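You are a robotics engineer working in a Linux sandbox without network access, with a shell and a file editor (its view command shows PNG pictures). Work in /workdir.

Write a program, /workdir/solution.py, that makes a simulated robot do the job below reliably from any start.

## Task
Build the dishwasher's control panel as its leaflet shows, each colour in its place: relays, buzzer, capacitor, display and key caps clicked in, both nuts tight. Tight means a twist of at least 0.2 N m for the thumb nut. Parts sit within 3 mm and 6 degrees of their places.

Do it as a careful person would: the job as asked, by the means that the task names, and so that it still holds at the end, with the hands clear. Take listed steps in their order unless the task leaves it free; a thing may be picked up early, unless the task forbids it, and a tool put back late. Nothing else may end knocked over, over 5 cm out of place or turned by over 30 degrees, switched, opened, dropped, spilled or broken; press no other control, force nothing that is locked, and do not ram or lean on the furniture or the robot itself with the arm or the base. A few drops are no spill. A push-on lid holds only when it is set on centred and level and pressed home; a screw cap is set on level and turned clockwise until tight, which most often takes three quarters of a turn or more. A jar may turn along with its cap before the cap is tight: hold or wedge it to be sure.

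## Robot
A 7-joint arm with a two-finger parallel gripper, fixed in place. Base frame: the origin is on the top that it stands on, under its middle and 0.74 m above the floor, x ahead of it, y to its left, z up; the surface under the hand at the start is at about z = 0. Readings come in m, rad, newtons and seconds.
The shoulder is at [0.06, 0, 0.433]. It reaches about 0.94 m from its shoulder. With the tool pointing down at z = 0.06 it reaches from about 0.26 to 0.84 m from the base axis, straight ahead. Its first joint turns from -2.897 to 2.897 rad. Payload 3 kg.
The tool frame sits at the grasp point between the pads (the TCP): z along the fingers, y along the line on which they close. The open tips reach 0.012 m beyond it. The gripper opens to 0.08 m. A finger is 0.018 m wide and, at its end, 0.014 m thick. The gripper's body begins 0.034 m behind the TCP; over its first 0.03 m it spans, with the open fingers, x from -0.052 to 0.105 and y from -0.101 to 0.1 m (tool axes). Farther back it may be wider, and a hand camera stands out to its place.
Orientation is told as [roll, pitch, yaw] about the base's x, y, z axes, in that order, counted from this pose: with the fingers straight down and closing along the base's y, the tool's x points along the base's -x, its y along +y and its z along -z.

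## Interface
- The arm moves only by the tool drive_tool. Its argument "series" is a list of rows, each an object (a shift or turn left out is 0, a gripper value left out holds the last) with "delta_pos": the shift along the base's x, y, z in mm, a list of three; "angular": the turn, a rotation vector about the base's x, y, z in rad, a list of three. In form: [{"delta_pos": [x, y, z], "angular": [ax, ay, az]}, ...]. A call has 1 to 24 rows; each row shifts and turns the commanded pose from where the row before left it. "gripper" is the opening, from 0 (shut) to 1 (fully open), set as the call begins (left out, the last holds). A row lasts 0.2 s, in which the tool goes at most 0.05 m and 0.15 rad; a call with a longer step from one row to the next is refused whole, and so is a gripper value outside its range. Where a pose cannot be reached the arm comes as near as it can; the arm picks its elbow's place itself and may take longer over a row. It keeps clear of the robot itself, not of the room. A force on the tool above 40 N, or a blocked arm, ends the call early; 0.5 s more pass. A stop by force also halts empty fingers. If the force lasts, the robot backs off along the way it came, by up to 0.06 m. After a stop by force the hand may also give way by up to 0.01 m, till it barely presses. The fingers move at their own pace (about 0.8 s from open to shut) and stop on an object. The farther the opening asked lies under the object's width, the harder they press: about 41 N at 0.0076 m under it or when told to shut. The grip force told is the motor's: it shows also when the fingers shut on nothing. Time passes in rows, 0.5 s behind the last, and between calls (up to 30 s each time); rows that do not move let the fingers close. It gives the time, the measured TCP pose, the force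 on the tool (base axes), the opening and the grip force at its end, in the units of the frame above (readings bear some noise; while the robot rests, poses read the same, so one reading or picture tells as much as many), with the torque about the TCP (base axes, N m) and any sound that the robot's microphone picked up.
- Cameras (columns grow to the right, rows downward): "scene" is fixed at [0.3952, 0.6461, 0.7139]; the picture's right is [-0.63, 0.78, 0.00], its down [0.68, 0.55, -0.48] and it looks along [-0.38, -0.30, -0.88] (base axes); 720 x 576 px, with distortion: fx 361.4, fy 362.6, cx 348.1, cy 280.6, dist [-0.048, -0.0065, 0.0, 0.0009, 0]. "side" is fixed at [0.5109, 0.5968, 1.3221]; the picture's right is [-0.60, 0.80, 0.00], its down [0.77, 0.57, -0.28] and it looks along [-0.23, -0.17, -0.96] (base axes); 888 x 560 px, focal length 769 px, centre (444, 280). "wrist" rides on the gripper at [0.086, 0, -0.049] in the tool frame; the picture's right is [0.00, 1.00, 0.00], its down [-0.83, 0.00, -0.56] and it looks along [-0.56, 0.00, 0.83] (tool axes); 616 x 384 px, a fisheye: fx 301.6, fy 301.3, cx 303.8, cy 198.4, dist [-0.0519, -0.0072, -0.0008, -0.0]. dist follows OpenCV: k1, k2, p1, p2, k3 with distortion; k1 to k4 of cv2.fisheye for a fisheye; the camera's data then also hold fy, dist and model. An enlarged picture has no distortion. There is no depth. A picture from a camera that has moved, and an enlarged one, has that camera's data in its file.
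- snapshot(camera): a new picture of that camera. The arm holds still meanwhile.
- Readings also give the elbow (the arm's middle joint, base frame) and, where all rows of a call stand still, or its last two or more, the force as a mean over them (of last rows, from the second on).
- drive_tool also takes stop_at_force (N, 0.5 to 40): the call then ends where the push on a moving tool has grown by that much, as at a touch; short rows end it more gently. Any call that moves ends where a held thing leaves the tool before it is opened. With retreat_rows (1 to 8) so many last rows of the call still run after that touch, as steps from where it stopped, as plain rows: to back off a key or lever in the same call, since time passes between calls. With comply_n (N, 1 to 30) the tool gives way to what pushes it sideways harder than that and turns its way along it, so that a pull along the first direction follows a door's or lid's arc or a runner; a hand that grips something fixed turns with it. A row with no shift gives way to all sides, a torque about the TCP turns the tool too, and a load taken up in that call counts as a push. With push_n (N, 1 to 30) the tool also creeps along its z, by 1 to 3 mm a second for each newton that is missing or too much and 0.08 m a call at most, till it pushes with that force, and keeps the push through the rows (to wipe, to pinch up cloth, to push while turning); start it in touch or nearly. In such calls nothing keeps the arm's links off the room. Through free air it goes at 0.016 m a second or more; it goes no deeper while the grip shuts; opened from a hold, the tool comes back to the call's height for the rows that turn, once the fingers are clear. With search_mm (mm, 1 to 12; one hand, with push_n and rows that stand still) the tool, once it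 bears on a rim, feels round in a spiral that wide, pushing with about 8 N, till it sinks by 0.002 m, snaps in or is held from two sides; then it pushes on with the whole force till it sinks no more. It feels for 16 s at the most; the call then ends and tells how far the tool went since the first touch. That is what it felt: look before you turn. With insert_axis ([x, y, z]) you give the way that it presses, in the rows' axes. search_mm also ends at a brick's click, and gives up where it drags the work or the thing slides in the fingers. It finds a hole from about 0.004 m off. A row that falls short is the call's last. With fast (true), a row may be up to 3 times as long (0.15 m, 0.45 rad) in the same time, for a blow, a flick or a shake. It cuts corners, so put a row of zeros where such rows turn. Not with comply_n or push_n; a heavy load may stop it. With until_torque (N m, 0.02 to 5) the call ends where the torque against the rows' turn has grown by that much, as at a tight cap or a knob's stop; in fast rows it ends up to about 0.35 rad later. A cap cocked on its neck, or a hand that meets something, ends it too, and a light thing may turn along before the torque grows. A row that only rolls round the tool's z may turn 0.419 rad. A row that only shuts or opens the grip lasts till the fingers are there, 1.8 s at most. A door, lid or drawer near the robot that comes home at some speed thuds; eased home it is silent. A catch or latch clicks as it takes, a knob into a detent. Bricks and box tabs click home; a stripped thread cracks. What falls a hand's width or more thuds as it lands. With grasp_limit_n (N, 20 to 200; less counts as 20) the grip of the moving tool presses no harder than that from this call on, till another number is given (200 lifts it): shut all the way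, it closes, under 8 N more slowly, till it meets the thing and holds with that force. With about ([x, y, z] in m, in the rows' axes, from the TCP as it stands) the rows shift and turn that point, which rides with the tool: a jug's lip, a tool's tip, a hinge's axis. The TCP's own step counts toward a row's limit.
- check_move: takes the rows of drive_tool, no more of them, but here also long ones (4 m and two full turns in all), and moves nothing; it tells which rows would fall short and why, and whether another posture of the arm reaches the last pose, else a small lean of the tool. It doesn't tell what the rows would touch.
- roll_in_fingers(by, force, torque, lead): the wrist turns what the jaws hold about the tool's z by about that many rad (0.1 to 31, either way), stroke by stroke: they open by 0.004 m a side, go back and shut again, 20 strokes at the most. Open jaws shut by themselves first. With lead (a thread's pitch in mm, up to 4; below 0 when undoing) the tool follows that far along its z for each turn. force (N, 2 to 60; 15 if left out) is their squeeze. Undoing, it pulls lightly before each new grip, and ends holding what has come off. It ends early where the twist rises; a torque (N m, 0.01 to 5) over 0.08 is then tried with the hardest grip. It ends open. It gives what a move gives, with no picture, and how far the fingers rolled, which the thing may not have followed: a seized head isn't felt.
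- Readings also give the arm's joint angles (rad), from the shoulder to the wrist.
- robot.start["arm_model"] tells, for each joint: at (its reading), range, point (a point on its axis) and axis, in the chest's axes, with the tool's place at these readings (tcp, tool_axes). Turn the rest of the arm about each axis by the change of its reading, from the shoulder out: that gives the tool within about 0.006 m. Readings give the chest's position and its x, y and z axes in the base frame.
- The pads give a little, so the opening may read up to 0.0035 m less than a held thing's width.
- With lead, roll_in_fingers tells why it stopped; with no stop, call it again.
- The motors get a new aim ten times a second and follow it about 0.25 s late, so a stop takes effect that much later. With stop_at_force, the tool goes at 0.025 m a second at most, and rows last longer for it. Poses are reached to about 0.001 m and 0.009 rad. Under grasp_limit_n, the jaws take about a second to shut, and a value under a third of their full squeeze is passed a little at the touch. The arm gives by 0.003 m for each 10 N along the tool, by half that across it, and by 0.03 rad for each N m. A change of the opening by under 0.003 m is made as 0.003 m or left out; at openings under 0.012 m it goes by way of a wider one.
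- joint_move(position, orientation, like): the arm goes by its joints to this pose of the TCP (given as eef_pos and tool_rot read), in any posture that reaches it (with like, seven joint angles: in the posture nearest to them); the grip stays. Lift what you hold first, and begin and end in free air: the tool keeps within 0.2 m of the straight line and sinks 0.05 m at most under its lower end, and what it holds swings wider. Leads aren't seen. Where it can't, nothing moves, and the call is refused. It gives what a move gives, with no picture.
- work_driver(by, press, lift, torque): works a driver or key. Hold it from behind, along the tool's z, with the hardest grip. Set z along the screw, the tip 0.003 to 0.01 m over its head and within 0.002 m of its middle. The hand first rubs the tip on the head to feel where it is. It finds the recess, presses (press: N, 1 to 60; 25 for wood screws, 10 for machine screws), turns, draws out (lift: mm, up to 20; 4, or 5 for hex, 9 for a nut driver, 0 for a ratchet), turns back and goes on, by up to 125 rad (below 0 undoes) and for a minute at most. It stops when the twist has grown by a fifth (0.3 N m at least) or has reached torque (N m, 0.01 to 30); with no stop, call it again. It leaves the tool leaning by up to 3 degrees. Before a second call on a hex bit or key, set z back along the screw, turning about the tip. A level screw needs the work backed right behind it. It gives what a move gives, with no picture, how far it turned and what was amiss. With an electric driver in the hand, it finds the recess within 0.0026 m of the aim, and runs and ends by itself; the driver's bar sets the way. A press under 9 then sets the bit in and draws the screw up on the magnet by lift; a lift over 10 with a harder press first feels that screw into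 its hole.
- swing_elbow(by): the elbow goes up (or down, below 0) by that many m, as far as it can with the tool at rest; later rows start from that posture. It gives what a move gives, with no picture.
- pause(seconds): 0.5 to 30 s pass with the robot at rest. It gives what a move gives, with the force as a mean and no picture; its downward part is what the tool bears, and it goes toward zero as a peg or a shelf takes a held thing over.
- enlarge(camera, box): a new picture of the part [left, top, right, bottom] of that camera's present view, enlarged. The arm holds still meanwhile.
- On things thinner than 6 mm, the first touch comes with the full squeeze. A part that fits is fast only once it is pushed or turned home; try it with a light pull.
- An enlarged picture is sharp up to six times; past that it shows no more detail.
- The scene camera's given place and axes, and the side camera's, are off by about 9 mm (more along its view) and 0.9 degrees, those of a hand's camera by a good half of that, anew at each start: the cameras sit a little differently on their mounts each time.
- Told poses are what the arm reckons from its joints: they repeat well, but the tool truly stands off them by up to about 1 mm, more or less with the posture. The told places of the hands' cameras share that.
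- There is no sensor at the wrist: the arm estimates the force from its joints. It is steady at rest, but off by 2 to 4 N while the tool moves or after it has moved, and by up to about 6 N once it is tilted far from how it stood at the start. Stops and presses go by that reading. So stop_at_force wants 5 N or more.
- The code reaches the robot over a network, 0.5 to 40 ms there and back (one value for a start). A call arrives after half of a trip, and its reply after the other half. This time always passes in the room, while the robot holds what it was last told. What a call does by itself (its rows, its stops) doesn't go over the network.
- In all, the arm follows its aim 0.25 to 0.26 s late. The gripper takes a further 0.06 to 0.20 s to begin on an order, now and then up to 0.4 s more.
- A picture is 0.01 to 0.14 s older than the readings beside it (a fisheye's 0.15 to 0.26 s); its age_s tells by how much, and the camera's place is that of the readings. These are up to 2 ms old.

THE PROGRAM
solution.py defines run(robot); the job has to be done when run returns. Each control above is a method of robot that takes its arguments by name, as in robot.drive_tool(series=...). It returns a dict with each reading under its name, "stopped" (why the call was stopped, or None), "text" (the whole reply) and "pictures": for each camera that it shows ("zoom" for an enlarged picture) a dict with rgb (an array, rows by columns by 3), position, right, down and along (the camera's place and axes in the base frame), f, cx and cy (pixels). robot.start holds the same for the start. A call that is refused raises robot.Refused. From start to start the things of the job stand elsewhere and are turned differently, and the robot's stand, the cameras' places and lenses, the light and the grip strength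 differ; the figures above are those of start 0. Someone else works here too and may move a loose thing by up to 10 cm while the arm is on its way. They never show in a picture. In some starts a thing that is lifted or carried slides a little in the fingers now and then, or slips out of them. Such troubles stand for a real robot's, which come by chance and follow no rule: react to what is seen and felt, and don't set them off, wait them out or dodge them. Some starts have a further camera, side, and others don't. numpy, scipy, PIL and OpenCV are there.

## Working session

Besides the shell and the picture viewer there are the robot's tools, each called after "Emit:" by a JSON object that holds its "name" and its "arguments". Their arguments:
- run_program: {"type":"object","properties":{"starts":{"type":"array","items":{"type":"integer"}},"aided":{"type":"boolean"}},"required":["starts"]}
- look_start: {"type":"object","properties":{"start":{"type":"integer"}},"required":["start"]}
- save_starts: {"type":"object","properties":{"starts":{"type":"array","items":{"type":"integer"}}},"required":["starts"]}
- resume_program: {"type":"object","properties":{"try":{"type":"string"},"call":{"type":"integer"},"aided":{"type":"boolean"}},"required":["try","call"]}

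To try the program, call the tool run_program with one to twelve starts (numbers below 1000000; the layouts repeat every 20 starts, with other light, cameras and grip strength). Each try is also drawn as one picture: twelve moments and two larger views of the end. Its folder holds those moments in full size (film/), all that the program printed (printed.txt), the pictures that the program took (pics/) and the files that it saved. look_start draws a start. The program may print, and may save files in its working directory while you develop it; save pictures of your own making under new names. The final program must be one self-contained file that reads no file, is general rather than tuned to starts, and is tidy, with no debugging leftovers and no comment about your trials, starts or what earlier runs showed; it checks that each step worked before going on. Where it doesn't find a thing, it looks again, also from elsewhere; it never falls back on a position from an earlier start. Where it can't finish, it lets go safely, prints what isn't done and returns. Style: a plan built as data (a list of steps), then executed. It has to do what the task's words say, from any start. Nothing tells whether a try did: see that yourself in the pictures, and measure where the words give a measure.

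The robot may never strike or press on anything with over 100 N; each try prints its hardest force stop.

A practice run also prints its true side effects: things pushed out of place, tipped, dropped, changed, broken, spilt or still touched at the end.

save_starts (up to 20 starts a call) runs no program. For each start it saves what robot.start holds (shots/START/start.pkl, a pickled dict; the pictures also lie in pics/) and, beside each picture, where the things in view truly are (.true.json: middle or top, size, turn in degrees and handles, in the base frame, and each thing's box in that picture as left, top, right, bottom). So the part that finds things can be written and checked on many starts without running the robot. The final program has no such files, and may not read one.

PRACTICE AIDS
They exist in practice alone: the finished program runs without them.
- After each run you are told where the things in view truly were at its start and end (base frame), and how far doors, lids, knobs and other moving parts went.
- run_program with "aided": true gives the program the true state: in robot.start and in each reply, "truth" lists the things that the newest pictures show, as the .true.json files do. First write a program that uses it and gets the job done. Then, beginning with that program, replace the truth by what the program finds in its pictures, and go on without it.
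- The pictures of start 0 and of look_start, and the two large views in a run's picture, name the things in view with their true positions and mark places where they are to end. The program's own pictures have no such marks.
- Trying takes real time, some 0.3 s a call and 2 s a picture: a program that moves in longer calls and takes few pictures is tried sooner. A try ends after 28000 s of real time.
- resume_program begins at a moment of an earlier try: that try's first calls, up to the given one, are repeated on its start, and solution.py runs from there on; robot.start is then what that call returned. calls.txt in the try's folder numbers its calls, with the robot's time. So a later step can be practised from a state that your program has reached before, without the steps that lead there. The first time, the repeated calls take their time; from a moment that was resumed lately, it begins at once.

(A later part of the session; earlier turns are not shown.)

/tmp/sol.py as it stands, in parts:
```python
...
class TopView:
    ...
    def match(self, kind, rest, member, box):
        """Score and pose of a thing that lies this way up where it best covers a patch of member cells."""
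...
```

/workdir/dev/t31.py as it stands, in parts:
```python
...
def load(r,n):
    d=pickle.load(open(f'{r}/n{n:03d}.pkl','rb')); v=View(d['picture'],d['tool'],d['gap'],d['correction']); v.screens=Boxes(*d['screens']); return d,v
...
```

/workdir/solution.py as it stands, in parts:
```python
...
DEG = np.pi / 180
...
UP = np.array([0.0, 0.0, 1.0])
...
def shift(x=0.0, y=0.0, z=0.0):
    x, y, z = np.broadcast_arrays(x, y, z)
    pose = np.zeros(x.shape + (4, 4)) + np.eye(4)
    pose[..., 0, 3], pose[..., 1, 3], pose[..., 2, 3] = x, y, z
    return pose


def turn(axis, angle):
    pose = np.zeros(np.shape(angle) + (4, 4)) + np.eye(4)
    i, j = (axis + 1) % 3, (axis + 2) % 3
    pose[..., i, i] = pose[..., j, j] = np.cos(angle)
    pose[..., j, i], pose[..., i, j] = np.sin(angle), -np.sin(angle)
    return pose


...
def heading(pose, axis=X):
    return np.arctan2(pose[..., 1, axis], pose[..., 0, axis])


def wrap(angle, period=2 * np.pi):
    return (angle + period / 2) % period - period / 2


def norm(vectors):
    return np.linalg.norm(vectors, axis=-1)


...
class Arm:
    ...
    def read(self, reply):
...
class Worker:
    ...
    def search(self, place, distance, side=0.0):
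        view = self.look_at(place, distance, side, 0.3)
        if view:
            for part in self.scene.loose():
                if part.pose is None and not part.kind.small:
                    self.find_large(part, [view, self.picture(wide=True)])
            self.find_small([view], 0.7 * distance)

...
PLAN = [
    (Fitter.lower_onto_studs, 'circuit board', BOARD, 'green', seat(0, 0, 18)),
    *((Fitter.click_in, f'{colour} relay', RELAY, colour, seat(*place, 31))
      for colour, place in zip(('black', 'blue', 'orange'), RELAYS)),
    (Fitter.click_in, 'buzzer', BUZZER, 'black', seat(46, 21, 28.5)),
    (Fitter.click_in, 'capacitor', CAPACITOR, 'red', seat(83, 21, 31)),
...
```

```bash
cd /workdir; export OMP_NUM_THREADS=1 OPENBLAS_NUM_THREADS=1; cat > dev/t33.py <<'EOF'
exec(open('/workdir/solution.py').read())
import sys,glob,pickle,re,ast
np.set_printoptions(precision=1,suppress=True,linewidth=200)
for r in sys.argv[2:]:
    panel,_=pickle.load(open(r+'/scene.pkl','rb')); L=[l for l in open(r+'/log.txt') if '  grasp' not in l and 'REFUSED' not in l]
    print(r,'panel',panel[:3,3]*1000,round(heading(panel)/DEG))
    for i,l in enumerate(L):
        m=re.match(r'c\d+ #(\d+) in hand (.*?) [\d.]+ ',l)
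        if not m or 'lower' not in L[i+1] or not re.search(sys.argv[1],m.group(2)): continue
        d=pickle.load(open(f'{r}/n{int(m.group(1)):03d}.pkl','rb')); name=m.group(2); step=[s for s in PLAN if s[1]==name][0]
        seat=panel@step[4]
        j=i+1; ev=''
        while 'down' not in L[j] and 'TROUBLE' not in L[j] and ('lower' in L[j] or 'feel' in L[j]):
            ev+=('F' if 'feel' in L[j] else 's' if 'stopped' in L[j] else '.'); last=L[j] if 'lower' in L[j] else last; j+=1
        e=np.array(re.search(r'\[([^\]]*)\]mm',L[j] if 'down' in L[j] else last).group(1).split(),float)
        tool=d['tool']; tr=''
        for k in range(j,min(j+4,len(L))):
            mm=re.search(r'clicked .*? (\[\(.*\)\])',L[k])
            if mm:
                t=[t for t in ast.literal_eval(mm.group(1)) if t[0]==name]
                if t: tr=(np.array(t[0][1])-seat[:3,3])@panel[:3,:3]*1000
                break
        hx=tool[:3,X]*[1,1,0]; hx/=norm(hx); hy=np.cross(hx,UP)
        print('  ',m.group(1).ljust(3),name[:12].ljust(12),ev.ljust(6),'FAIL' if 'TROUBLE' in L[j] else '    ','panel',(e@panel[:3,:3])[:2],'hand',np.array([e@hx,e@hy]),'handyaw %4d tilt %3d'%(wrap(heading(tool)-heading(panel))/DEG,np.arcsin(tool[Z,X])/DEG),'truth',tr)
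EOF
python3 dev/t33.py cap runs/033_start*
```

```text
runs/033_start42 panel [243.  250.4   0. ] -90
   25  capacitor    .F          panel [-1.  -1.6] hand [-0.6  1.8] handyaw  -15 tilt   0 truth 
   42  red key cap  sF.         panel [ 0.3 -1.2] hand [0.3 1.2] handyaw    0 tilt   0 truth [ 1.3 -1.  -0.3]
   47  red key cap  sF.         panel [ 1.9 -0.2] hand [-1.9 -0.2] handyaw -179 tilt   0 truth [ 1.3 -1.  -0.3]
   51  white key ca sF.         panel [ 1.  -1.3] hand [-1.  -1.3] handyaw -179 tilt   0 truth [ 0.3 -1.  -0.3]
   56  white key ca sF.         panel [ 1.6 -0.3] hand [-1.6 -0.3] handyaw -179 tilt   0 truth [ 1.3 -1.  -0.3]
   60  yellow key c sF.         panel [-0.4 -0.7] hand [-0.4  0.7] handyaw    0 tilt   0 truth [ 0.3 -0.1 -0.3]
   65  yellow key c .           panel [-0.  -0.5] hand [-0.   0.5] handyaw    0 tilt   0 truth [ 1.3 -1.1 -0.3]
   73  purple key c sFsFs  FAIL panel [-0.3  0.1] hand [0.3 0.1] handyaw  179 tilt   9 truth 
   76  purple key c sFsFs  FAIL panel [0.4 0.3] hand [ 0.4 -0.3] handyaw    0 tilt  10 truth 
   84  purple key c sF.         panel [ 1.5 -0. ] hand [ 0.  -1.5] handyaw  -89 tilt   0 truth [ 1.3 -0.2 -0.3]
   92  purple key c .           panel [ 0.5 -0. ] hand [ 0.  -0.5] handyaw  -89 tilt   0 truth [ 1.3 -1.2 -0.3]
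   103 green key ca .           panel [ 0.2 -0.3] hand [0.2 0.3] handyaw    0 tilt  -9 truth [ 1.3 -1.2 -0.3]
runs/033_start44 panel [242.  350.   -0.2] -90
   28  capacitor    sF          panel [-0.1  1.9] hand [0.1 1.9] handyaw  179 tilt   0 truth 
   46  red key cap  sF.         panel [-1.1 -0.2] hand [-1.1  0.2] handyaw    0 tilt   0 truth [ 0.  -0.  -0.1]
   51  red key cap  .           panel [ 0.1 -0.3] hand [0.1 0.3] handyaw    0 tilt   0 truth [ 0.  -0.  -0.1]
   56  white key ca sF.         panel [-1.1 -0.4] hand [-1.1  0.4] handyaw    0 tilt   0 truth [ 0.  -0.  -0.1]
   62  white key ca .           panel [-0.1 -0.5] hand [-0.1  0.5] handyaw    0 tilt   0 truth [ 0.  -0.  -0.1]
   67  yellow key c .           panel [ 0.2 -0.1] hand [0.2 0.1] handyaw    0 tilt   0 truth [ 0.  -1.1 -0.1]
   72  purple key c .           panel [ 0.4 -0.1] hand [-0.4 -0.1] handyaw  179 tilt   0 truth [ 0.  -1.1 -0.1]
   77  green key ca sF.         panel [ 1.6 -0.2] hand [-1.6 -0.2] handyaw  179 tilt   0 truth [ 1.  -0.1 -0.1]
   82  green key ca .           panel [-0.8 -0.3] hand [-0.8  0.3] handyaw    0 tilt   0 truth [ 0.  -1.1 -0.1]
runs/033_start48 panel [ 172.4 -171.6   -0.8] -135
   18  capacitor    sF.F        panel [ 0.3 -0.8] hand [0.  0.9] handyaw   15 tilt   0 truth 
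   35  red key cap  sF.         panel [-0.1 -2.2] hand [-2.2 -0.1] handyaw   90 tilt   0 truth [ 0.6 -1.4  0.5]
   40  red key cap  sF.         panel [ 0.8 -1.2] hand [-1.2  0.8] handyaw   90 tilt   0 truth [ 0.6 -1.4  0.5]
   45  white key ca sF.         panel [-0.1 -1.9] hand [-1.9 -0.1] handyaw   90 tilt   0 truth [ 0.3 -1.4  0.5]
   52  white key ca sF.         panel [-0.1 -2.4] hand [-2.4 -0.1] handyaw   89 tilt   0 truth [-0.4 -0.7  0.5]
   61  white key ca .           panel [-0.4 -0.9] hand [-0.9 -0.4] handyaw   90 tilt   0 truth [ 0.3 -1.4  0.5]
   66  yellow key c sF.         panel [-0.4 -1.7] hand [-1.7 -0.4] handyaw   90 tilt   0 truth [ 0.  -1.4  0.5]
   74  yellow key c .           panel [0.5 0.1] hand [0.1 0.5] handyaw   89 tilt   0 truth [ 0.  -1.4  0.5]
   81  purple key c .           panel [ 0.3 -0.1] hand [-0.3 -0.1] handyaw  179 tilt   0 truth [ 0.4 -0.7  0.5]
   85  green key ca .           panel [0.3 0. ] hand [ 0.3 -0. ] handyaw    0 tilt   0 truth [ 0.1 -0.7  0.5]
runs/033_start50 panel [ 243.3 -299.1    0. ] -90
   97  capacitor    sF.F        panel [ 1.4 -0.1] hand [-1.4  0.3] handyaw  164 tilt   0 truth 
   124 red key cap  sF.         panel [ 2.  -0.3] hand [2.  0.3] handyaw    0 tilt   0 truth [ 0.9 -0.3 -0.3]
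   131 red key cap  sF.         panel [2.4 0.5] hand [-2.4  0.5] handyaw  179 tilt   0 truth [ 1.9 -1.3 -0.3]
   141 white key ca .           panel [-0.2  0. ] hand [-0.2 -0. ] handyaw    0 tilt   0 truth [ 1.9 -1.3 -0.3]
   146 yellow key c sF.         panel [ 3.2 -0.8] hand [-3.2 -0.8] handyaw -179 tilt   0 truth [ 1.9 -1.3 -0.3]
   153 purple key c .           panel [0.1 0. ] hand [ 0.1 -0. ] handyaw    0 tilt   0 truth [ 0.9 -0.3 -0.3]
   159 purple key c .           panel [1.1 0.1] hand [ 1.1 -0.1] handyaw    0 tilt   0 truth [ 1.9 -0.3 -0.3]
   164 green key ca sF.         panel [0.4 0.2] hand [ 0.4 -0.2] handyaw    0 tilt   0 truth [ 1.9 -0.3 -0.3]
   170 green key ca sF.         panel [ 2.1 -0.2] hand [-2.1 -0.2] handyaw -179 tilt   0 truth [ 1.9 -0.3 -0.3]
runs/033_start53 panel [ 172.4 -171.3   -0.1] -135
   18  capacitor    sF.         panel [1.8 0.4] hand [-1.6  0.8] handyaw  165 tilt   0 truth 
   34  red key cap  sF.         panel [ 0.4 -1.5] hand [-1.5  0.4] handyaw   89 tilt   0 truth [ 0.1 -1.8 -0.2]
   40  red key cap  sF.         panel [ 0.1 -2.5] hand [-2.5  0.1] handyaw   90 tilt   0 truth [ 0.8 -1.1 -0.2]
   47  white key ca sF.         panel [ 0.2 -3. ] hand [-3.   0.2] handyaw   89 tilt   0 truth [ 0.5 -1.1 -0.2]
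   52  white key ca sF.         panel [ 0.1 -4.4] hand [-4.4  0.1] handyaw   89 tilt   0 truth [-0.2 -1.8 -0.2]
   61  white key ca sF.         panel [ 0.2 -2.8] hand [-2.8  0.2] handyaw   89 tilt   0 truth [ 1.2 -1.8 -0.2]
   66  yellow key c sF.         panel [ 0.7 -3. ] hand [-3.   0.7] handyaw   90 tilt   0 truth [ 0.9 -1.8 -0.2]
   70  purple key c sFsFs  FAIL panel [-0.  1.] hand [-0. -1.] handyaw    0 tilt   0 truth 
   73  purple key c sFsFs  FAIL panel [-0.   0.3] hand [0.  0.3] handyaw  179 tilt   0 truth 
   76  purple key c sFsFs  FAIL panel [-0.4  0.6] hand [-0.4 -0.6] handyaw    0 tilt   0 truth 
   79  purple key c .           panel [ 0.8 -1.4] hand [-0.8 -1.4] handyaw -179 tilt   0 truth [ 0.6 -1.8 -0.2]
   84  green key ca sF.         panel [ 2.7 -1.8] hand [-2.7 -1.8] handyaw -179 tilt   0 truth [ 1.  -1.1 -0.2]
   90  green key ca sF.         panel [-0.  -2.4] hand [-0.   2.4] handyaw    0 tilt   0 truth [ 0.3 -1.8 -0.2]
runs/033_start57 panel [ 100.9 -242.6   -0. ] -135
   17  capacitor    .F          panel [-0.2 -1.5] hand [-0.9  1.2] handyaw   29 tilt   0 truth 
   35  red key cap  .           panel [-0.1 -0.6] hand [-0.6 -0.1] handyaw   90 tilt   0 truth [-1.1 -1.  -0.3]
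   39  white key ca sF.         panel [-1.7 -0.4] hand [-1.7  0.4] handyaw    0 tilt   0 truth [ 0.  -1.  -0.3]
   45  yellow key c .           panel [-0.6 -0.3] hand [-0.6  0.3] handyaw    0 tilt   0 truth [-0.3 -1.  -0.3]
   52  purple key c sF.         panel [-1.6 -0.8] hand [-1.6  0.8] handyaw    0 tilt   0 truth [-0.6  0.4 -0.2]
   58  purple key c sF.         panel [ 0.1 -0.6] hand [-0.1 -0.6] handyaw  179 tilt   0 truth [-0.6 -1.  -0.2]
   63  green key ca sF.         panel [ 0.5 -1.5] hand [-0.5 -1.5] handyaw -179 tilt   0 truth [-0.2 -0.3 -0.2]
   68  green key ca sF.         panel [-1.1 -0.8] hand [-1.1  0.9] handyaw    0 tilt   0 truth [-0.2 -0.3 -0.2]
runs/033_start58 panel [ 172.2 -172.6   -1.3] -135
   26  capacitor    .F          panel [-0.8  0.4] hand [0.7 0.5] handyaw -164 tilt   0 truth 
   45  red key cap  sF.         panel [ 0.7 -2. ] hand [-2.   0.7] handyaw   89 tilt   0 truth [ 1.2 -1.9  1. ]
   50  red key cap  sF.         panel [ 0.3 -2. ] hand [-2.   0.3] handyaw   89 tilt   0 truth [ 0.5 -1.2  1. ]
   57  white key ca sF.         panel [ 0.9 -0.9] hand [-0.9  0.9] handyaw   90 tilt   0 truth [ 0.2 -1.2  1. ]
   62  yellow key c sF.         panel [ 0.1 -1.8] hand [-1.8  0.1] handyaw   90 tilt   0 truth [-0.1 -1.2  1. ]
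   71  yellow key c sF.         panel [ 0.1 -1.8] hand [-1.8  0.1] handyaw   90 tilt   0 truth [ 0.6 -1.9  1. ]
   76  purple key c sFsFs  FAIL panel [ 0.2 -0.4] hand [0.2 0.4] handyaw    0 tilt   0 truth 
   86  purple key c sFsFs  FAIL panel [0.4 0.2] hand [-0.4  0.2] handyaw -179 tilt   0 truth 
   89  purple key c sFsFs  FAIL panel [-0.6  0.6] hand [0.6 0.6] handyaw -179 tilt   0 truth 
   92  purple key c .           panel [-0.4 -0.2] hand [-0.4  0.2] handyaw    0 tilt   0 truth [-0.4 -1.2  1. ]
   97  green key ca .           panel [-0.7 -0.6] hand [-0.7  0.6] handyaw    0 tilt   0 truth [-0.7 -1.2  1. ]
runs/033_start59 panel [142.6 350.8  -0. ] -90
   18  capacitor    .F          panel [1.3 1.1] hand [ 1.5 -0.7] handyaw   15 tilt   0 truth 
   33  red key cap  sF.         panel [-0.  -1.2] hand [-0.   1.2] handyaw    0 tilt   0 truth [-0.2 -0.6 -0.3]
   39  red key cap  .           panel [-1.  -0.3] hand [-1.   0.3] handyaw    0 tilt   0 truth [ 0.8  0.4 -0.3]
   46  white key ca sF.         panel [ 1.2 -0.4] hand [-1.2 -0.4] handyaw -179 tilt   0 truth [-0.2 -0.6 -0.3]
   52  white key ca .           panel [-1.  -0.4] hand [-1.   0.4] handyaw    0 tilt   0 truth [ 0.8  0.4 -0.3]
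   59  yellow key c .           panel [-0.6 -0.4] hand [-0.6  0.4] handyaw    0 tilt   0 truth [ 0.8 -0.6 -0.3]
   63  purple key c .           panel [-0.1 -0.7] hand [-0.1  0.7] handyaw    0 tilt   0 truth [ 0.8 -0.7 -0.3]
   70  green key ca sF.         panel [-1.9 -1.5] hand [-1.9  1.5] handyaw    0 tilt   0 truth [-0.2 -1.7 -0.3]
   75  green key ca .           panel [-1.  -0.3] hand [-1.   0.3] handyaw    0 tilt   0 truth [ 0.8 -0.7 -0.3]
runs/033_start61 panel [ 172.1 -172.     0.1] -135
   19  capacitor    .F          panel [0.2 0.1] hand [-0.2 -0. ] handyaw -149 tilt   0 truth 
   37  red key cap  sF.         panel [ 1.3 -2.7] hand [-2.7  1.3] handyaw   90 tilt   0 truth [ 0.1 -1.4 -0.4]
   43  red key cap  sF.         panel [ 0.4 -2.7] hand [-2.7  0.4] handyaw   90 tilt   0 truth [ 0.1 -1.4 -0.4]
   47  white key ca sF.         panel [ 0.4 -3.6] hand [-3.6  0.3] handyaw   90 tilt   0 truth [ 0.5 -2.1 -0.4]
   52  yellow key c sFsF.       panel [ 0.2 -3.3] hand [-3.3  0.2] handyaw   90 tilt   0 truth [ 0.9 -1.4 -0.4]
   57  yellow key c sF.         panel [ 0.4 -2.5] hand [-2.5  0.4] handyaw   89 tilt   0 truth [ 0.9 -1.4 -0.4]
   61  purple key c sFsFs  FAIL panel [0.  0.8] hand [ 0.  -0.8] handyaw    0 tilt   0 truth 
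   64  purple key c sFsFs  FAIL panel [-0.2  0.2] hand [0.2 0.2] handyaw -179 tilt   0 truth 
   67  purple key c sFsF.       panel [ 1.1 -0.8] hand [-1.1 -0.8] handyaw -179 tilt   0 truth [ 0.6 -1.5 -0.4]
   71  green key ca sF.         panel [-0.5 -1.1] hand [-0.5  1.1] handyaw    0 tilt   0 truth [ 0.3 -1.5 -0.5]
runs/033_start63 panel [ 173.9 -171.7    0. ] -135
   34  capacitor    sFsF        panel [ 3.6 -0.9] hand [-3.6 -0.9] handyaw -179 tilt   0 truth 
   55  red key cap  sF.         panel [ 0.1 -2.3] hand [-2.3  0.1] handyaw   89 tilt   0 truth [ 1.5 -2.4 -0.3]
   60  white key ca sF.         panel [-0.  -1.7] hand [-1.7 -0. ] handyaw   90 tilt   0 truth [ 1.2 -2.5 -0.3]
   66  white key ca sF.         panel [-0.1 -2.5] hand [-2.5 -0.1] handyaw   89 tilt   0 truth [ 0.5 -1.8 -0.3]
   77  white key ca sF.         panel [ 0.1 -1.4] hand [-1.4  0.1] handyaw   89 tilt   0 truth [ 1.9 -1.8 -0.3]
   81  yellow key c .           panel [ 0.4 -0.6] hand [-0.3 -0.6] handyaw -179 tilt  10 truth [ 1.6 -1.9 -0.3]
   85  purple key c sFsFs  FAIL panel [ 0.1 -0.3] hand [-0.1 -0.3] handyaw -179 tilt   0 truth 
   88  purple key c sFsFs  FAIL panel [0.9 1.7] hand [ 0.9 -1.7] handyaw    0 tilt   0 truth 
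   91  purple key c sFsFs  FAIL panel [-0.6 -0.1] hand [ 0.6 -0.1] handyaw -179 tilt   0 truth 
   94  purple key c sFsFs  FAIL panel [-1.2 -0.2] hand [-1.2  0.2] handyaw    0 tilt   0 truth 
   97  purple key c sFsFs  FAIL panel [-0.6  0.4] hand [0.6 0.4] handyaw -179 tilt   0 truth 
   100 purple key c sFsFs  FAIL panel [0.2 1.1] hand [ 0.2 -1.1] handyaw    0 tilt   0 truth 
   103 purple key c sF.         panel [ 0.4 -1.7] hand [0.4 1.7] handyaw    0 tilt   0 truth [ 1.3 -2.  -0.3]
   108 purple key c sFsFs  FAIL panel [0.6 0.4] hand [-0.6  0.4] handyaw  179 tilt   0 truth 
   111 purple key c sF.         panel [ 0.4 -1.8] hand [0.4 1.8] handyaw    0 tilt   0 truth [ 1.3 -2.  -0.3]
   115 green key ca sF.         panel [-1.1 -2.2] hand [-1.1  2.2] handyaw    0 tilt   0 truth [ 1.  -2.2 -0.3]
   120 green key ca .           panel [-0.4 -0.7] hand [-0.4  0.7] handyaw    0 tilt   0 truth [ 1.  -2.2 -0.3]
```

```bash
cd /workdir; export OMP_NUM_THREADS=1 OPENBLAS_NUM_THREADS=1; cat > dev/t34.py <<'EOF'
exec(open('/workdir/solution.py').read())
import sys,glob,pickle,re,ast,collections
np.set_printoptions(precision=2,suppress=True,linewidth=200)
acc=collections.defaultdict(list); pe=[]
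for r in sys.argv[1:]:
    try: panel,_=pickle.load(open(r+'/scene.pkl','rb'))
    except Exception: continue
    fs=sorted(glob.glob(r+'/n*.pkl')); H=None; seen={}
    for f in fs[::2]+fs[-1:]:
        t=pickle.load(open(f,'rb'))['truth']
        for o in t or []:
            if 'housing' in o['name']: H=o
            seen[o['name']]=o
    if H is None: continue
    yaw=round(heading(panel)/DEG/45)*45*DEG
    T=shift(*H['centre'][:2],0)@turn(Z,yaw)
    e=(panel[:3,3]-T[:3,3])@T[:3,:3]*1000; pe.append(e)
    print(r,H['centre'],H['yaw'],'est-true',e,round((heading(panel)-yaw)/DEG,2))
    for n,o in seen.items():
        p=(np.array(o['centre'])-T[:3,3])@T[:3,:3]*1000
        if abs(p[0])<135 and abs(p[1])<50: acc[n].append(p)
for n,v in acc.items(): print(n.ljust(25),len(v),np.median(v,0),np.mean(v,0),np.std(v,0))
print(np.mean(pe,0),np.std(pe,0))
EOF
python3 dev/t34.py runs/033_start* runs/032_start* runs/031_start*
```

```text
nan nan
numpy/_core/fromnumeric.py:3860: RuntimeWarning: Mean of empty slice.
  return _methods._mean(a, axis=axis, dtype=dtype,
numpy/_core/_methods.py:144: RuntimeWarning: invalid value encountered in scalar divide
  ret = ret.dtype.type(ret / rcount)
numpy/_core/_methods.py:222: RuntimeWarning: Degrees of freedom <= 0 for slice
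  ret = _var(a, axis=axis, dtype=dtype, out=out, ddof=ddof,
numpy/_core/_methods.py:180: RuntimeWarning: invalid value encountered in divide
  arrmean = um.true_divide(arrmean, div, out=arrmean,
numpy/_core/_methods.py:214: RuntimeWarning: invalid value encountered in scalar divide
  ret = ret.dtype.type(ret / rcount)
```

```bash
cd /workdir; python3 - <<'EOF'
import pickle,glob
names={}
for f in sorted(glob.glob('runs/033_start44/n*.pkl'))[::5]:
    for o in pickle.load(open(f,'rb'))['truth'] or []: names[o['name']]=o
for n,o in names.items(): print(n,{k:v for k,v in o.items() if k!='box'})
EOF
```

```text
circuit board {'name': 'circuit board', 'centre': [0.242, 0.35, 0.03], 'size': [0.256, 0.088, 0.024], 'yaw': -90.0, 'tilt': 0, 'foot_top_z': [0.018, 0.042]}
panel fascia {'name': 'panel fascia', 'centre': [0.242, 0.35, 0.044], 'size': [0.27, 0.1, 0.041], 'yaw': -90.0, 'tilt': 0, 'foot_top_z': [0.024, 0.065]}
black relay {'name': 'black relay', 'centre': [0.263, 0.444, 0.031], 'size': [0.02, 0.028, 0.021], 'yaw': -90.0, 'tilt': 0, 'foot_top_z': [0.021, 0.042]}
blue relay {'name': 'blue relay', 'centre': [0.263, 0.414, 0.031], 'size': [0.02, 0.028, 0.021], 'yaw': -91.0, 'tilt': 0, 'foot_top_z': [0.021, 0.042]}
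orange relay {'name': 'orange relay', 'centre': [0.263, 0.384, 0.031], 'size': [0.02, 0.028, 0.021], 'yaw': 90.0, 'tilt': 0, 'foot_top_z': [0.021, 0.042]}
display module {'name': 'display module', 'centre': [0.219, 0.422, 0.033], 'size': [0.05, 0.022, 0.024], 'yaw': -90.0, 'tilt': 0, 'foot_top_z': [0.021, 0.045]}
round buzzer {'name': 'round buzzer', 'centre': [0.263, 0.304, 0.029], 'size': [0.022, 0.022, 0.016], 'yaw': -88.0, 'tilt': 0, 'foot_top_z': [0.021, 0.037]}
brown capacitor {'name': 'brown capacitor', 'centre': [0.263, 0.267, 0.031], 'size': [0.014, 0.014, 0.021], 'yaw': 57.0, 'tilt': 0, 'foot_top_z': [0.021, 0.042]}
red key cap {'name': 'red key cap', 'centre': [0.219, 0.372, 0.047], 'size': [0.02, 0.016, 0.028], 'yaw': 90.0, 'tilt': 0, 'foot_top_z': [0.033, 0.061]}
white key cap {'name': 'white key cap', 'centre': [0.219, 0.342, 0.047], 'size': [0.02, 0.016, 0.028], 'yaw': 87.0, 'tilt': 0, 'foot_top_z': [0.033, 0.061]}
yellow key cap {'name': 'yellow key cap', 'centre': [0.219, 0.312, 0.047], 'size': [0.02, 0.016, 0.028], 'yaw': -90.0, 'tilt': 0, 'foot_top_z': [0.033, 0.061]}
purple key cap {'name': 'purple key cap', 'centre': [0.219, 0.282, 0.047], 'size': [0.02, 0.016, 0.028], 'yaw': -90.0, 'tilt': 0, 'foot_top_z': [0.033, 0.061]}
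green key cap {'name': 'green key cap', 'centre': [0.441, 0.012, 0.014], 'size': [0.02, 0.016, 0.028], 'yaw': -59.0, 'tilt': 0, 'foot_top_z': [0.0, 0.028]}
thumb nut {'name': 'thumb nut', 'centre': [0.261, 0.232, 0.057], 'size': [0.027, 0.027, 0.015], 'yaw': -49.0, 'tilt': 0, 'foot_top_z': [0.05, 0.065]}
panel leaflet {'name': 'panel leaflet', 'centre': [0.573, 0.349, 0.133], 'size': [0.42, 0.193, 0.265], 'yaw': -90.0, 'tilt': 0, 'foot_top_z': [0.0, 0.265]}
chipped impeller {'name': 'chipped impeller', 'centre': [0.203, -0.2, 0.011], 'size': [0.048, 0.046, 0.022], 'yaw': -90.0, 'tilt': 0, 'foot_top_z': [0.0, 0.022]}
```

```bash
cd /workdir; export OMP_NUM_THREADS=1 OPENBLAS_NUM_THREADS=1; sed -i "s/if 'housing' in o\['name'\]: H=o/if o['name']=='circuit board' and abs(o['centre'][2]-.03)<.0015: H=o/; s/seen\[o\['name'\]\]=o/seen[o['name']+(str(int((np.array(o['centre'])-panel[:3,3])@panel[:3,0]>0)) if 'nut' in o['name'] else '')]=o/" dev/t34.py; python3 dev/t34.py runs/033_start* runs/032_start* runs/031_start* runs/030_start*
```

```text
runs/033_start42 [0.243, 0.249, 0.03] -90.0 est-true [-1.36  0.01  0.01] 0.13
runs/033_start44 [0.242, 0.35, 0.03] -90.0 est-true [-0.01  0.04 -0.18] 0.02
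runs/033_start48 [0.173, -0.172, 0.03] -135.0 est-true [ 0.15 -0.65 -0.83] -0.01
runs/033_start50 [0.243, -0.3, 0.03] -90.0 est-true [-0.94  0.28  0.01] 0.03
runs/033_start53 [0.171, -0.172, 0.03] -135.0 est-true [-1.45  0.46 -0.09] -0.0
runs/033_start57 [0.101, -0.242, 0.03] -135.0 est-true [ 0.45  0.35 -0.05] 0.01
runs/033_start58 [0.172, -0.172, 0.03] -135.0 est-true [ 0.28  0.58 -1.27] -0.02
runs/033_start59 [0.143, 0.35, 0.03] -90.0 est-true [-0.84 -0.41 -0.02] 0.08
runs/033_start61 [0.171, -0.172, 0.03] -135.0 est-true [-0.72  0.77  0.15] 0.05
runs/033_start63 [0.172, -0.172, 0.03] -135.0 est-true [-1.5   1.13  0.01] 0.24
runs/032_start43 [0.171, -0.172, 0.03] -135.0 est-true [-1.15  0.93  0.82] -0.04
runs/032_start45 [0.243, 0.251, 0.03] -90.0 est-true [ 0.98 -0.96  0.13] 0.04
runs/032_start47 [0.244, -0.2, 0.03] -90.0 est-true [ 0.48 -0.99 -0.28] 0.02
runs/032_start51 [0.172, -0.173, 0.03] -135.0 est-true [-0.94 -0.61  0.61] 0.01
runs/032_start52 [0.244, -0.2, 0.03] -90.0 est-true [-0.3  -0.92 -0.07] -0.02
runs/032_start54 [0.242, -0.102, 0.03] -135.0 est-true [-0.98 -0.74 -0.63] 0.06
runs/032_start55 [0.242, 0.099, 0.03] -90.0 est-true [-0.95  0.1  -0.5 ] 0.02
runs/032_start56 [0.243, 0.4, 0.03] -90.0 est-true [ 0.52 -0.28  0.1 ] -0.06
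circuit board             18 [ 0.  0. 30.] [ 0.  0. 30.] [0. 0. 0.]
panel fascia              18 [ 0.  0. 45.] [-0.17  0.07 44.78] [0.71 0.6  0.42]
black relay               18 [-94.  21.  31.] [-94.06  21.22  31.  ] [0.29 0.5  0.  ]
blue relay                18 [-64.  21.  31.] [-64.09  21.1   31.  ] [0.33 0.46 0.  ]
orange relay              18 [-34.  21.  31.] [-34.1   21.06  31.  ] [0.38 0.42 0.  ]
display module            18 [-72. -23.  33.] [-72.09 -22.86  33.  ] [0.43 0.39 0.  ]
round buzzer              18 [46. 21. 29.] [45.98 21.07 29.  ] [0.24 0.44 0.  ]
brown capacitor           18 [83. 21. 31.] [83.   21.07 31.  ] [0.4 0.5 0. ]
red key cap               18 [-22. -23.  47.] [-22.06 -22.85  47.  ] [0.5 0.4 0. ]
white key cap             18 [  8. -23.  47.] [  8.06 -22.97  47.  ] [0.4  0.25 0.  ]
yellow key cap            17 [ 38. -23.  47.] [ 37.96 -23.03  47.  ] [0.42 0.34 0.  ]
purple key cap            17 [ 68. -23.  47.] [ 67.96 -22.97  47.  ] [0.4  0.42 0.  ]
green key cap             17 [ 98. -22.  83.] [ 98.05 -21.76  83.18] [0.83 0.74 0.38]
thumb nut1                18 [118.  18.  57.] [117.83  17.92  57.  ] [0.63 0.62 0.  ]
thumb nut0                18 [-118.   -4.   58.] [-117.98   -4.04   57.83] [0.59 0.62 0.37]
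[-0.46 -0.05 -0.12] [0.76 0.66 0.47]
```

```bash
cd /workdir; cat src/e_view.py
```

```text
# ---------------------------------------------------------------- pictures and outline fitting

COLOUR_BINS = (24, 50, 50)


def camera_pose(picture):
    pose = shift(*picture['position'])
    u, _, vt = np.linalg.svd(np.array([picture['right'], picture['down'], picture['along']]).T)
    pose[:3, :3] = u @ vt
    return pose


def to_pixels(local, picture):
    """Pixel places of points that are given in the camera's axes."""
    flat = local[..., :2] / np.maximum(local[..., 2:], 1e-4)
    if picture.get('model') == 'fisheye':
        aside = norm(local[..., :2])[..., None] + 1e-12
        angle = np.minimum(np.arctan2(aside, local[..., 2:]), 1.5)
        flat = local[..., :2] / aside * angle * np.polyval([*picture['dist'][::-1], 1], angle ** 2)
    return flat * [picture['f'], picture.get('fy', picture['f'])] + [picture['cx'] - 0.5, picture['cy'] - 0.5]


def sample(image, pixels):
    pixels = pixels.astype(np.float32).clip(-1e4, 1e4)
    return cv2.remap(image, pixels[..., 0], pixels[..., 1], cv2.INTER_LINEAR, borderMode=cv2.BORDER_REPLICATE)


def shades(colours):
    """Brightness, redness and blueness on a log scale."""
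    red, green, blue = np.moveaxis(np.log(colours + 6), -1, 0)
    return np.stack([(red + green + blue) / 3, red - green, blue - green], -1)


def colour_bins(colours):
    cells = ((shades(colours) - [1.8, -2, -2]) / [0.16, 0.08, 0.08]).astype(int)
    return np.ravel_multi_index(np.moveaxis(cells, -1, 0), COLOUR_BINS, 'clip')


def colour_counts(colours):
    bins = colour_bins(colours).ravel()
    counts = np.bincount(bins, minlength=np.prod(COLOUR_BINS)) / len(bins)
    return gaussian_filter(counts.reshape(COLOUR_BINS), 0.9, truncate=3).ravel()


class View:
    """A picture of the hand camera, with the boxes that may hide things in it."""

    def __init__(self, picture, tool, gap, correction):
        self.picture, self.tool, self.gap, self.screens = picture, tool, gap, NOTHING
        self.image = cv2.GaussianBlur(picture['rgb'].astype(np.float32), (0, 0), 0.9)
        self.lens = inverse(tool) @ camera_pose(picture)
        self.correct(correction)

    def correct(self, correction):
        self.camera = self.tool @ correction @ self.lens
        self.eye = self.camera[:3, 3]

    def project(self, points):
        return to_pixels((points - self.eye) @ self.camera[:3, :3], self.picture)

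    def within(self, pixels, rim=3):
        size = np.array(self.image.shape[1::-1])
        return ((pixels > rim) & (pixels < size - rim) & (norm(pixels - size / 2) < 0.48 * size[0] * (
            1 if 'model' in self.picture else 2))[..., None]).all(-1)

    def sees(self, points):
        return self.within(self.project(points)) & ~self.screens.hide(points, self.eye, -1.5 * MM)

    def focus(self):
        """The point of the table in the middle of the picture."""
        return self.eye - self.camera[:3, Z] * self.eye[Z] / self.camera[Z, Z]

    def table_shade(self, table):
        """The table's shade with the brightness that it has in this picture."""
        every = shades(self.image[::8, ::8]).reshape(-1, 3)
        alike = every[(norm(every[:, 1:] - table[1:]) < 0.06) & (abs(every[:, 0] - table[0]) < 0.9), 0]
        return np.r_[np.median(alike) if len(alike) > 200 else table[0], table[1:]]

    def scale(self, point):
        """Pixels for each metre at this point."""
        return self.picture['f'] / max((point - self.eye) @ self.camera[:3, Z], 0.03)


def ring(x, y, radius, z, count=24):
    """Points and tangents on a level circle; sizes in mm."""
    a = np.arange(count) * 2 * np.pi / count
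    return np.c_[(x + radius * np.cos(a)) * MM, (y + radius * np.sin(a)) * MM, 0 * a + z * MM,
                 -np.sin(a), np.cos(a), 0 * a]


def frame(x, y, length, width, z, spacing=5):
    """Points and tangents on a level rectangle; sizes in mm."""
    corners = np.array([(x + a * length / 2, y + b * width / 2, z) for a, b in ((-1, -1), (1, -1), (1, 1), (-1, 1))])
    edges = []
    for a, b in zip(corners, np.roll(corners, -1, 0)):
        span = norm(b - a)
        shares = np.linspace(2, span - 2, int(span / spacing) + 2)[:, None] / span
        edges.append(np.c_[(a + (b - a) * shares) * MM, 0 * shares + (b - a) / span])
    return np.vstack(edges)


@dataclass
class Trace:
    """A shape's outline in one view: body points, their pixels and the normals there."""
    view: View
    points: np.ndarray
    pixels: np.ndarray
    normals: np.ndarray
    offsets: np.ndarray = None
    scores: np.ndarray = None

    def scan(self, image, reach):
        """The image along each normal, averaged a little along the outline."""
        self.offsets = np.arange(-reach, reach + 1.0)
        lines = self.pixels[:, None] + self.normals[:, None] * self.offsets[:, None]
        along = self.normals[:, None, ::-1] * [1.5, -1.5]
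        return (sample(image, lines - along) + sample(image, lines) + sample(image, lines + along)) / 3

    def moved(self, pose):
        return ((self.view.project(carry(pose, self.points)) - self.pixels) * self.normals).sum(-1)

    def peaks(self, spread):
        """The offset and the score of the best peak near each point."""
        s = self.scores
        peak = np.pad((s[:, 1:-1] >= s[:, 2:]) & (s[:, 1:-1] > s[:, :-2]), ((0, 0), (1, 1)))
        k = np.argmax(s * peak * np.exp(-0.5 * (self.offsets / spread) ** 2), 1).clip(1, s.shape[1] - 2)
        i = np.arange(len(s))
        a, b, c = s[i, k - 1], s[i, k], s[i, k + 1]
        return self.offsets[k] + (0.5 * (a - c) / np.minimum(a - 2 * b + c, -1e-6)).clip(-1, 1), b * peak[i, k]


def blur_rows(rows, sigma):
    return cv2.GaussianBlur(rows, (2 * int(3 * sigma) + 3, 1), sigma, borderType=cv2.BORDER_REPLICATE)


@dataclass
class Drawing:
    """A large thing, known in pictures by its edges."""
    boxes: Boxes
    edges: np.ndarray

    def trace(self, view, pose, reach):
        world = carry(pose, self.edges[:, :3])
        seen = view.sees(world) & ~self.boxes.at(pose).hide(world, view.eye)
        if seen.sum() < 8:
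            return None
        pixels = view.project(world[seen])
        along = view.project(world[seen] + self.edges[seen, 3:] @ pose[:3, :3].T * 1e-4) - pixels
        trace = Trace(view, self.edges[seen, :3], pixels, along[:, ::-1] * [1, -1] / norm(along)[:, None])
        pixel_reach = reach * view.scale(world[seen].mean(0))
        slope = norm(np.gradient(trace.scan(view.image, int(pixel_reach) + 4), axis=1))
        trace.scores = blur_rows(slope / (slope + 5), max(pixel_reach / 8, 0.6))
        return trace


@dataclass
class Solid:
    """A small convex thing of one colour, known in pictures by its silhouette."""
    boxes: Boxes
    hull: np.ndarray

    def __post_init__(self):
        chance = np.random.default_rng(0)
        self.inner = 0.85 * np.einsum('nk,nki->ni', chance.dirichlet([0.5] * 3, 400), chance.choice(self.hull, (400, 3)))

    def filling(self, view, pose):
        """The colours seen at points spread through the thing."""
        points = carry(pose, self.inner)
        return sample(view.image, view.project(points)[None])[0, view.sees(points)]

    def trace(self, view, pose, reach):
        pixels = view.project(carry(pose, self.hull)).astype(np.float32)
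        order = cv2.convexHull(pixels, returnPoints=False)[:, 0]
        order = np.r_[order, order[0]]
        sides = np.diff(pixels[order], axis=0)
        run = np.r_[0, np.cumsum(norm(sides))]
        marks = np.linspace(0, run[-1], 80, endpoint=False)
        points = np.stack([np.interp(marks, run, v) for v in self.hull[order].T], 1)
        along = sides[np.searchsorted(run, marks, 'right') - 1]
        seen = view.sees(carry(pose, points))
        inside = self.filling(view, pose)
        if seen.sum() < 8 or len(inside) < 20:
            return None
        normals = along[:, ::-1] * [1, -1] / norm(along)[:, None]
        trace = Trace(view, points[seen], view.project(carry(pose, points[seen])), normals[seen])
        scale = view.scale(pose[:3, 3])
        wide = trace.scan(view.image, int(9 * MM * scale))
        own, other = colour_counts(inside), colour_counts(wide[:, trace.offsets > 1.5 * MM * scale])
        lines = trace.scan(view.image, int(1.5 * reach * scale) + 7)
        likeness = (own / (own + other + 1e-6))[colour_bins(lines)]
        sigma = max(reach * scale / 4, 2.5)
        leaving = np.maximum(-np.gradient(blur_rows(likeness, sigma), axis=1) * sigma * 2.5, 0)
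        slope = norm(np.gradient(lines ** 2, axis=1))
        sharp = blur_rows(slope / (slope + 300), sigma / 4) ** 2
        trace.scores = np.sqrt(leaving) * sharp / (sharp.max(1, keepdims=True) + 0.02)
        return trace


def slopes(function, count):
    """The value of a function at zero and its derivatives there."""
    value = function(np.zeros(count))
    return value, np.stack([(function(step) - value) / 1e-5 for step in 1e-5 * np.eye(count)], 1)


def robust_step(misses, jacobian, weights, spread, prior, drift):
    """The change of the unknowns that explains most of the misses and keeps near what was expected."""
    step = np.zeros(len(prior))
    for width in spread * np.array([2, 1.4, 1, 0.7, 0.5, 0.5]):
        w = weights / (1 + ((misses - jacobian @ step) / width) ** 2)
        step = np.linalg.solve(jacobian.T @ (jacobian * w[:, None]) + np.diag(prior ** -2.0),
                               jacobian.T @ (w * misses) - drift / prior ** 2)
    return step


def fit(shape, views, pose, play, reach, axes=np.eye(4)):
    """Moves a shape till its outline lies on the pictures; gives the pose and how well it matches, 0 to 1.

    play is how far the pose may be off, as shifts along and turns about the given axes.
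    """
    play = np.maximum(play, 1e-6)
    pivot = shift(*pose[:3, 3]) @ shift(*-axes[:3, 3]) @ axes
    placed = lambda six: pivot @ nudge(six) @ inverse(pivot) @ pose
    chance = np.random.default_rng(0)
    total, spread = np.zeros(6), play
    finest = max(0.8 * MM, 2 / max(view.scale(pose[:3, 3]) for view in views))
    for stage in [reach, *(r for r in reach * 0.5 ** np.arange(6) if r > finest), finest, finest]:
        traces = [t for t in (shape.trace(view, placed(total), stage) for view in views) if t]
        if not traces:
            return pose, 0.0
        jacobian = slopes(lambda six: np.concatenate([t.moved(placed(total + six)) for t in traces]), 6)[1]
        pixel_stage = stage * traces[0].view.scale(pose[:3, 3])
        if stage > finest:
            steps = chance.normal(size=(1500, 6)) * spread * chance.choice([0.3, 1.0], (1500, 1))
            moves = np.split(steps @ jacobian.T, np.cumsum([len(t.points) for t in traces]), 1)
            score = sum(t.scores[np.arange(len(t.points)), np.rint(m - t.offsets[0]).astype(int).clip(
                0, len(t.offsets) - 1)].sum(1) for t, m in zip(traces, moves)) / len(jacobian)
            total = total + steps[np.argmax(score - 0.004 * (((total + steps) / play) ** 2).sum(1))]
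            spread = spread * 0.6
        else:
            misses, weights = np.concatenate([t.peaks(pixel_stage) for t in traces], 1)
            total = total + robust_step(misses, jacobian, weights, pixel_stage / 2, play, total)
    return placed(total), float(np.mean(np.exp(-(2 * misses / pixel_stage) ** 2) * np.minimum(weights / 0.35, 1)))
```

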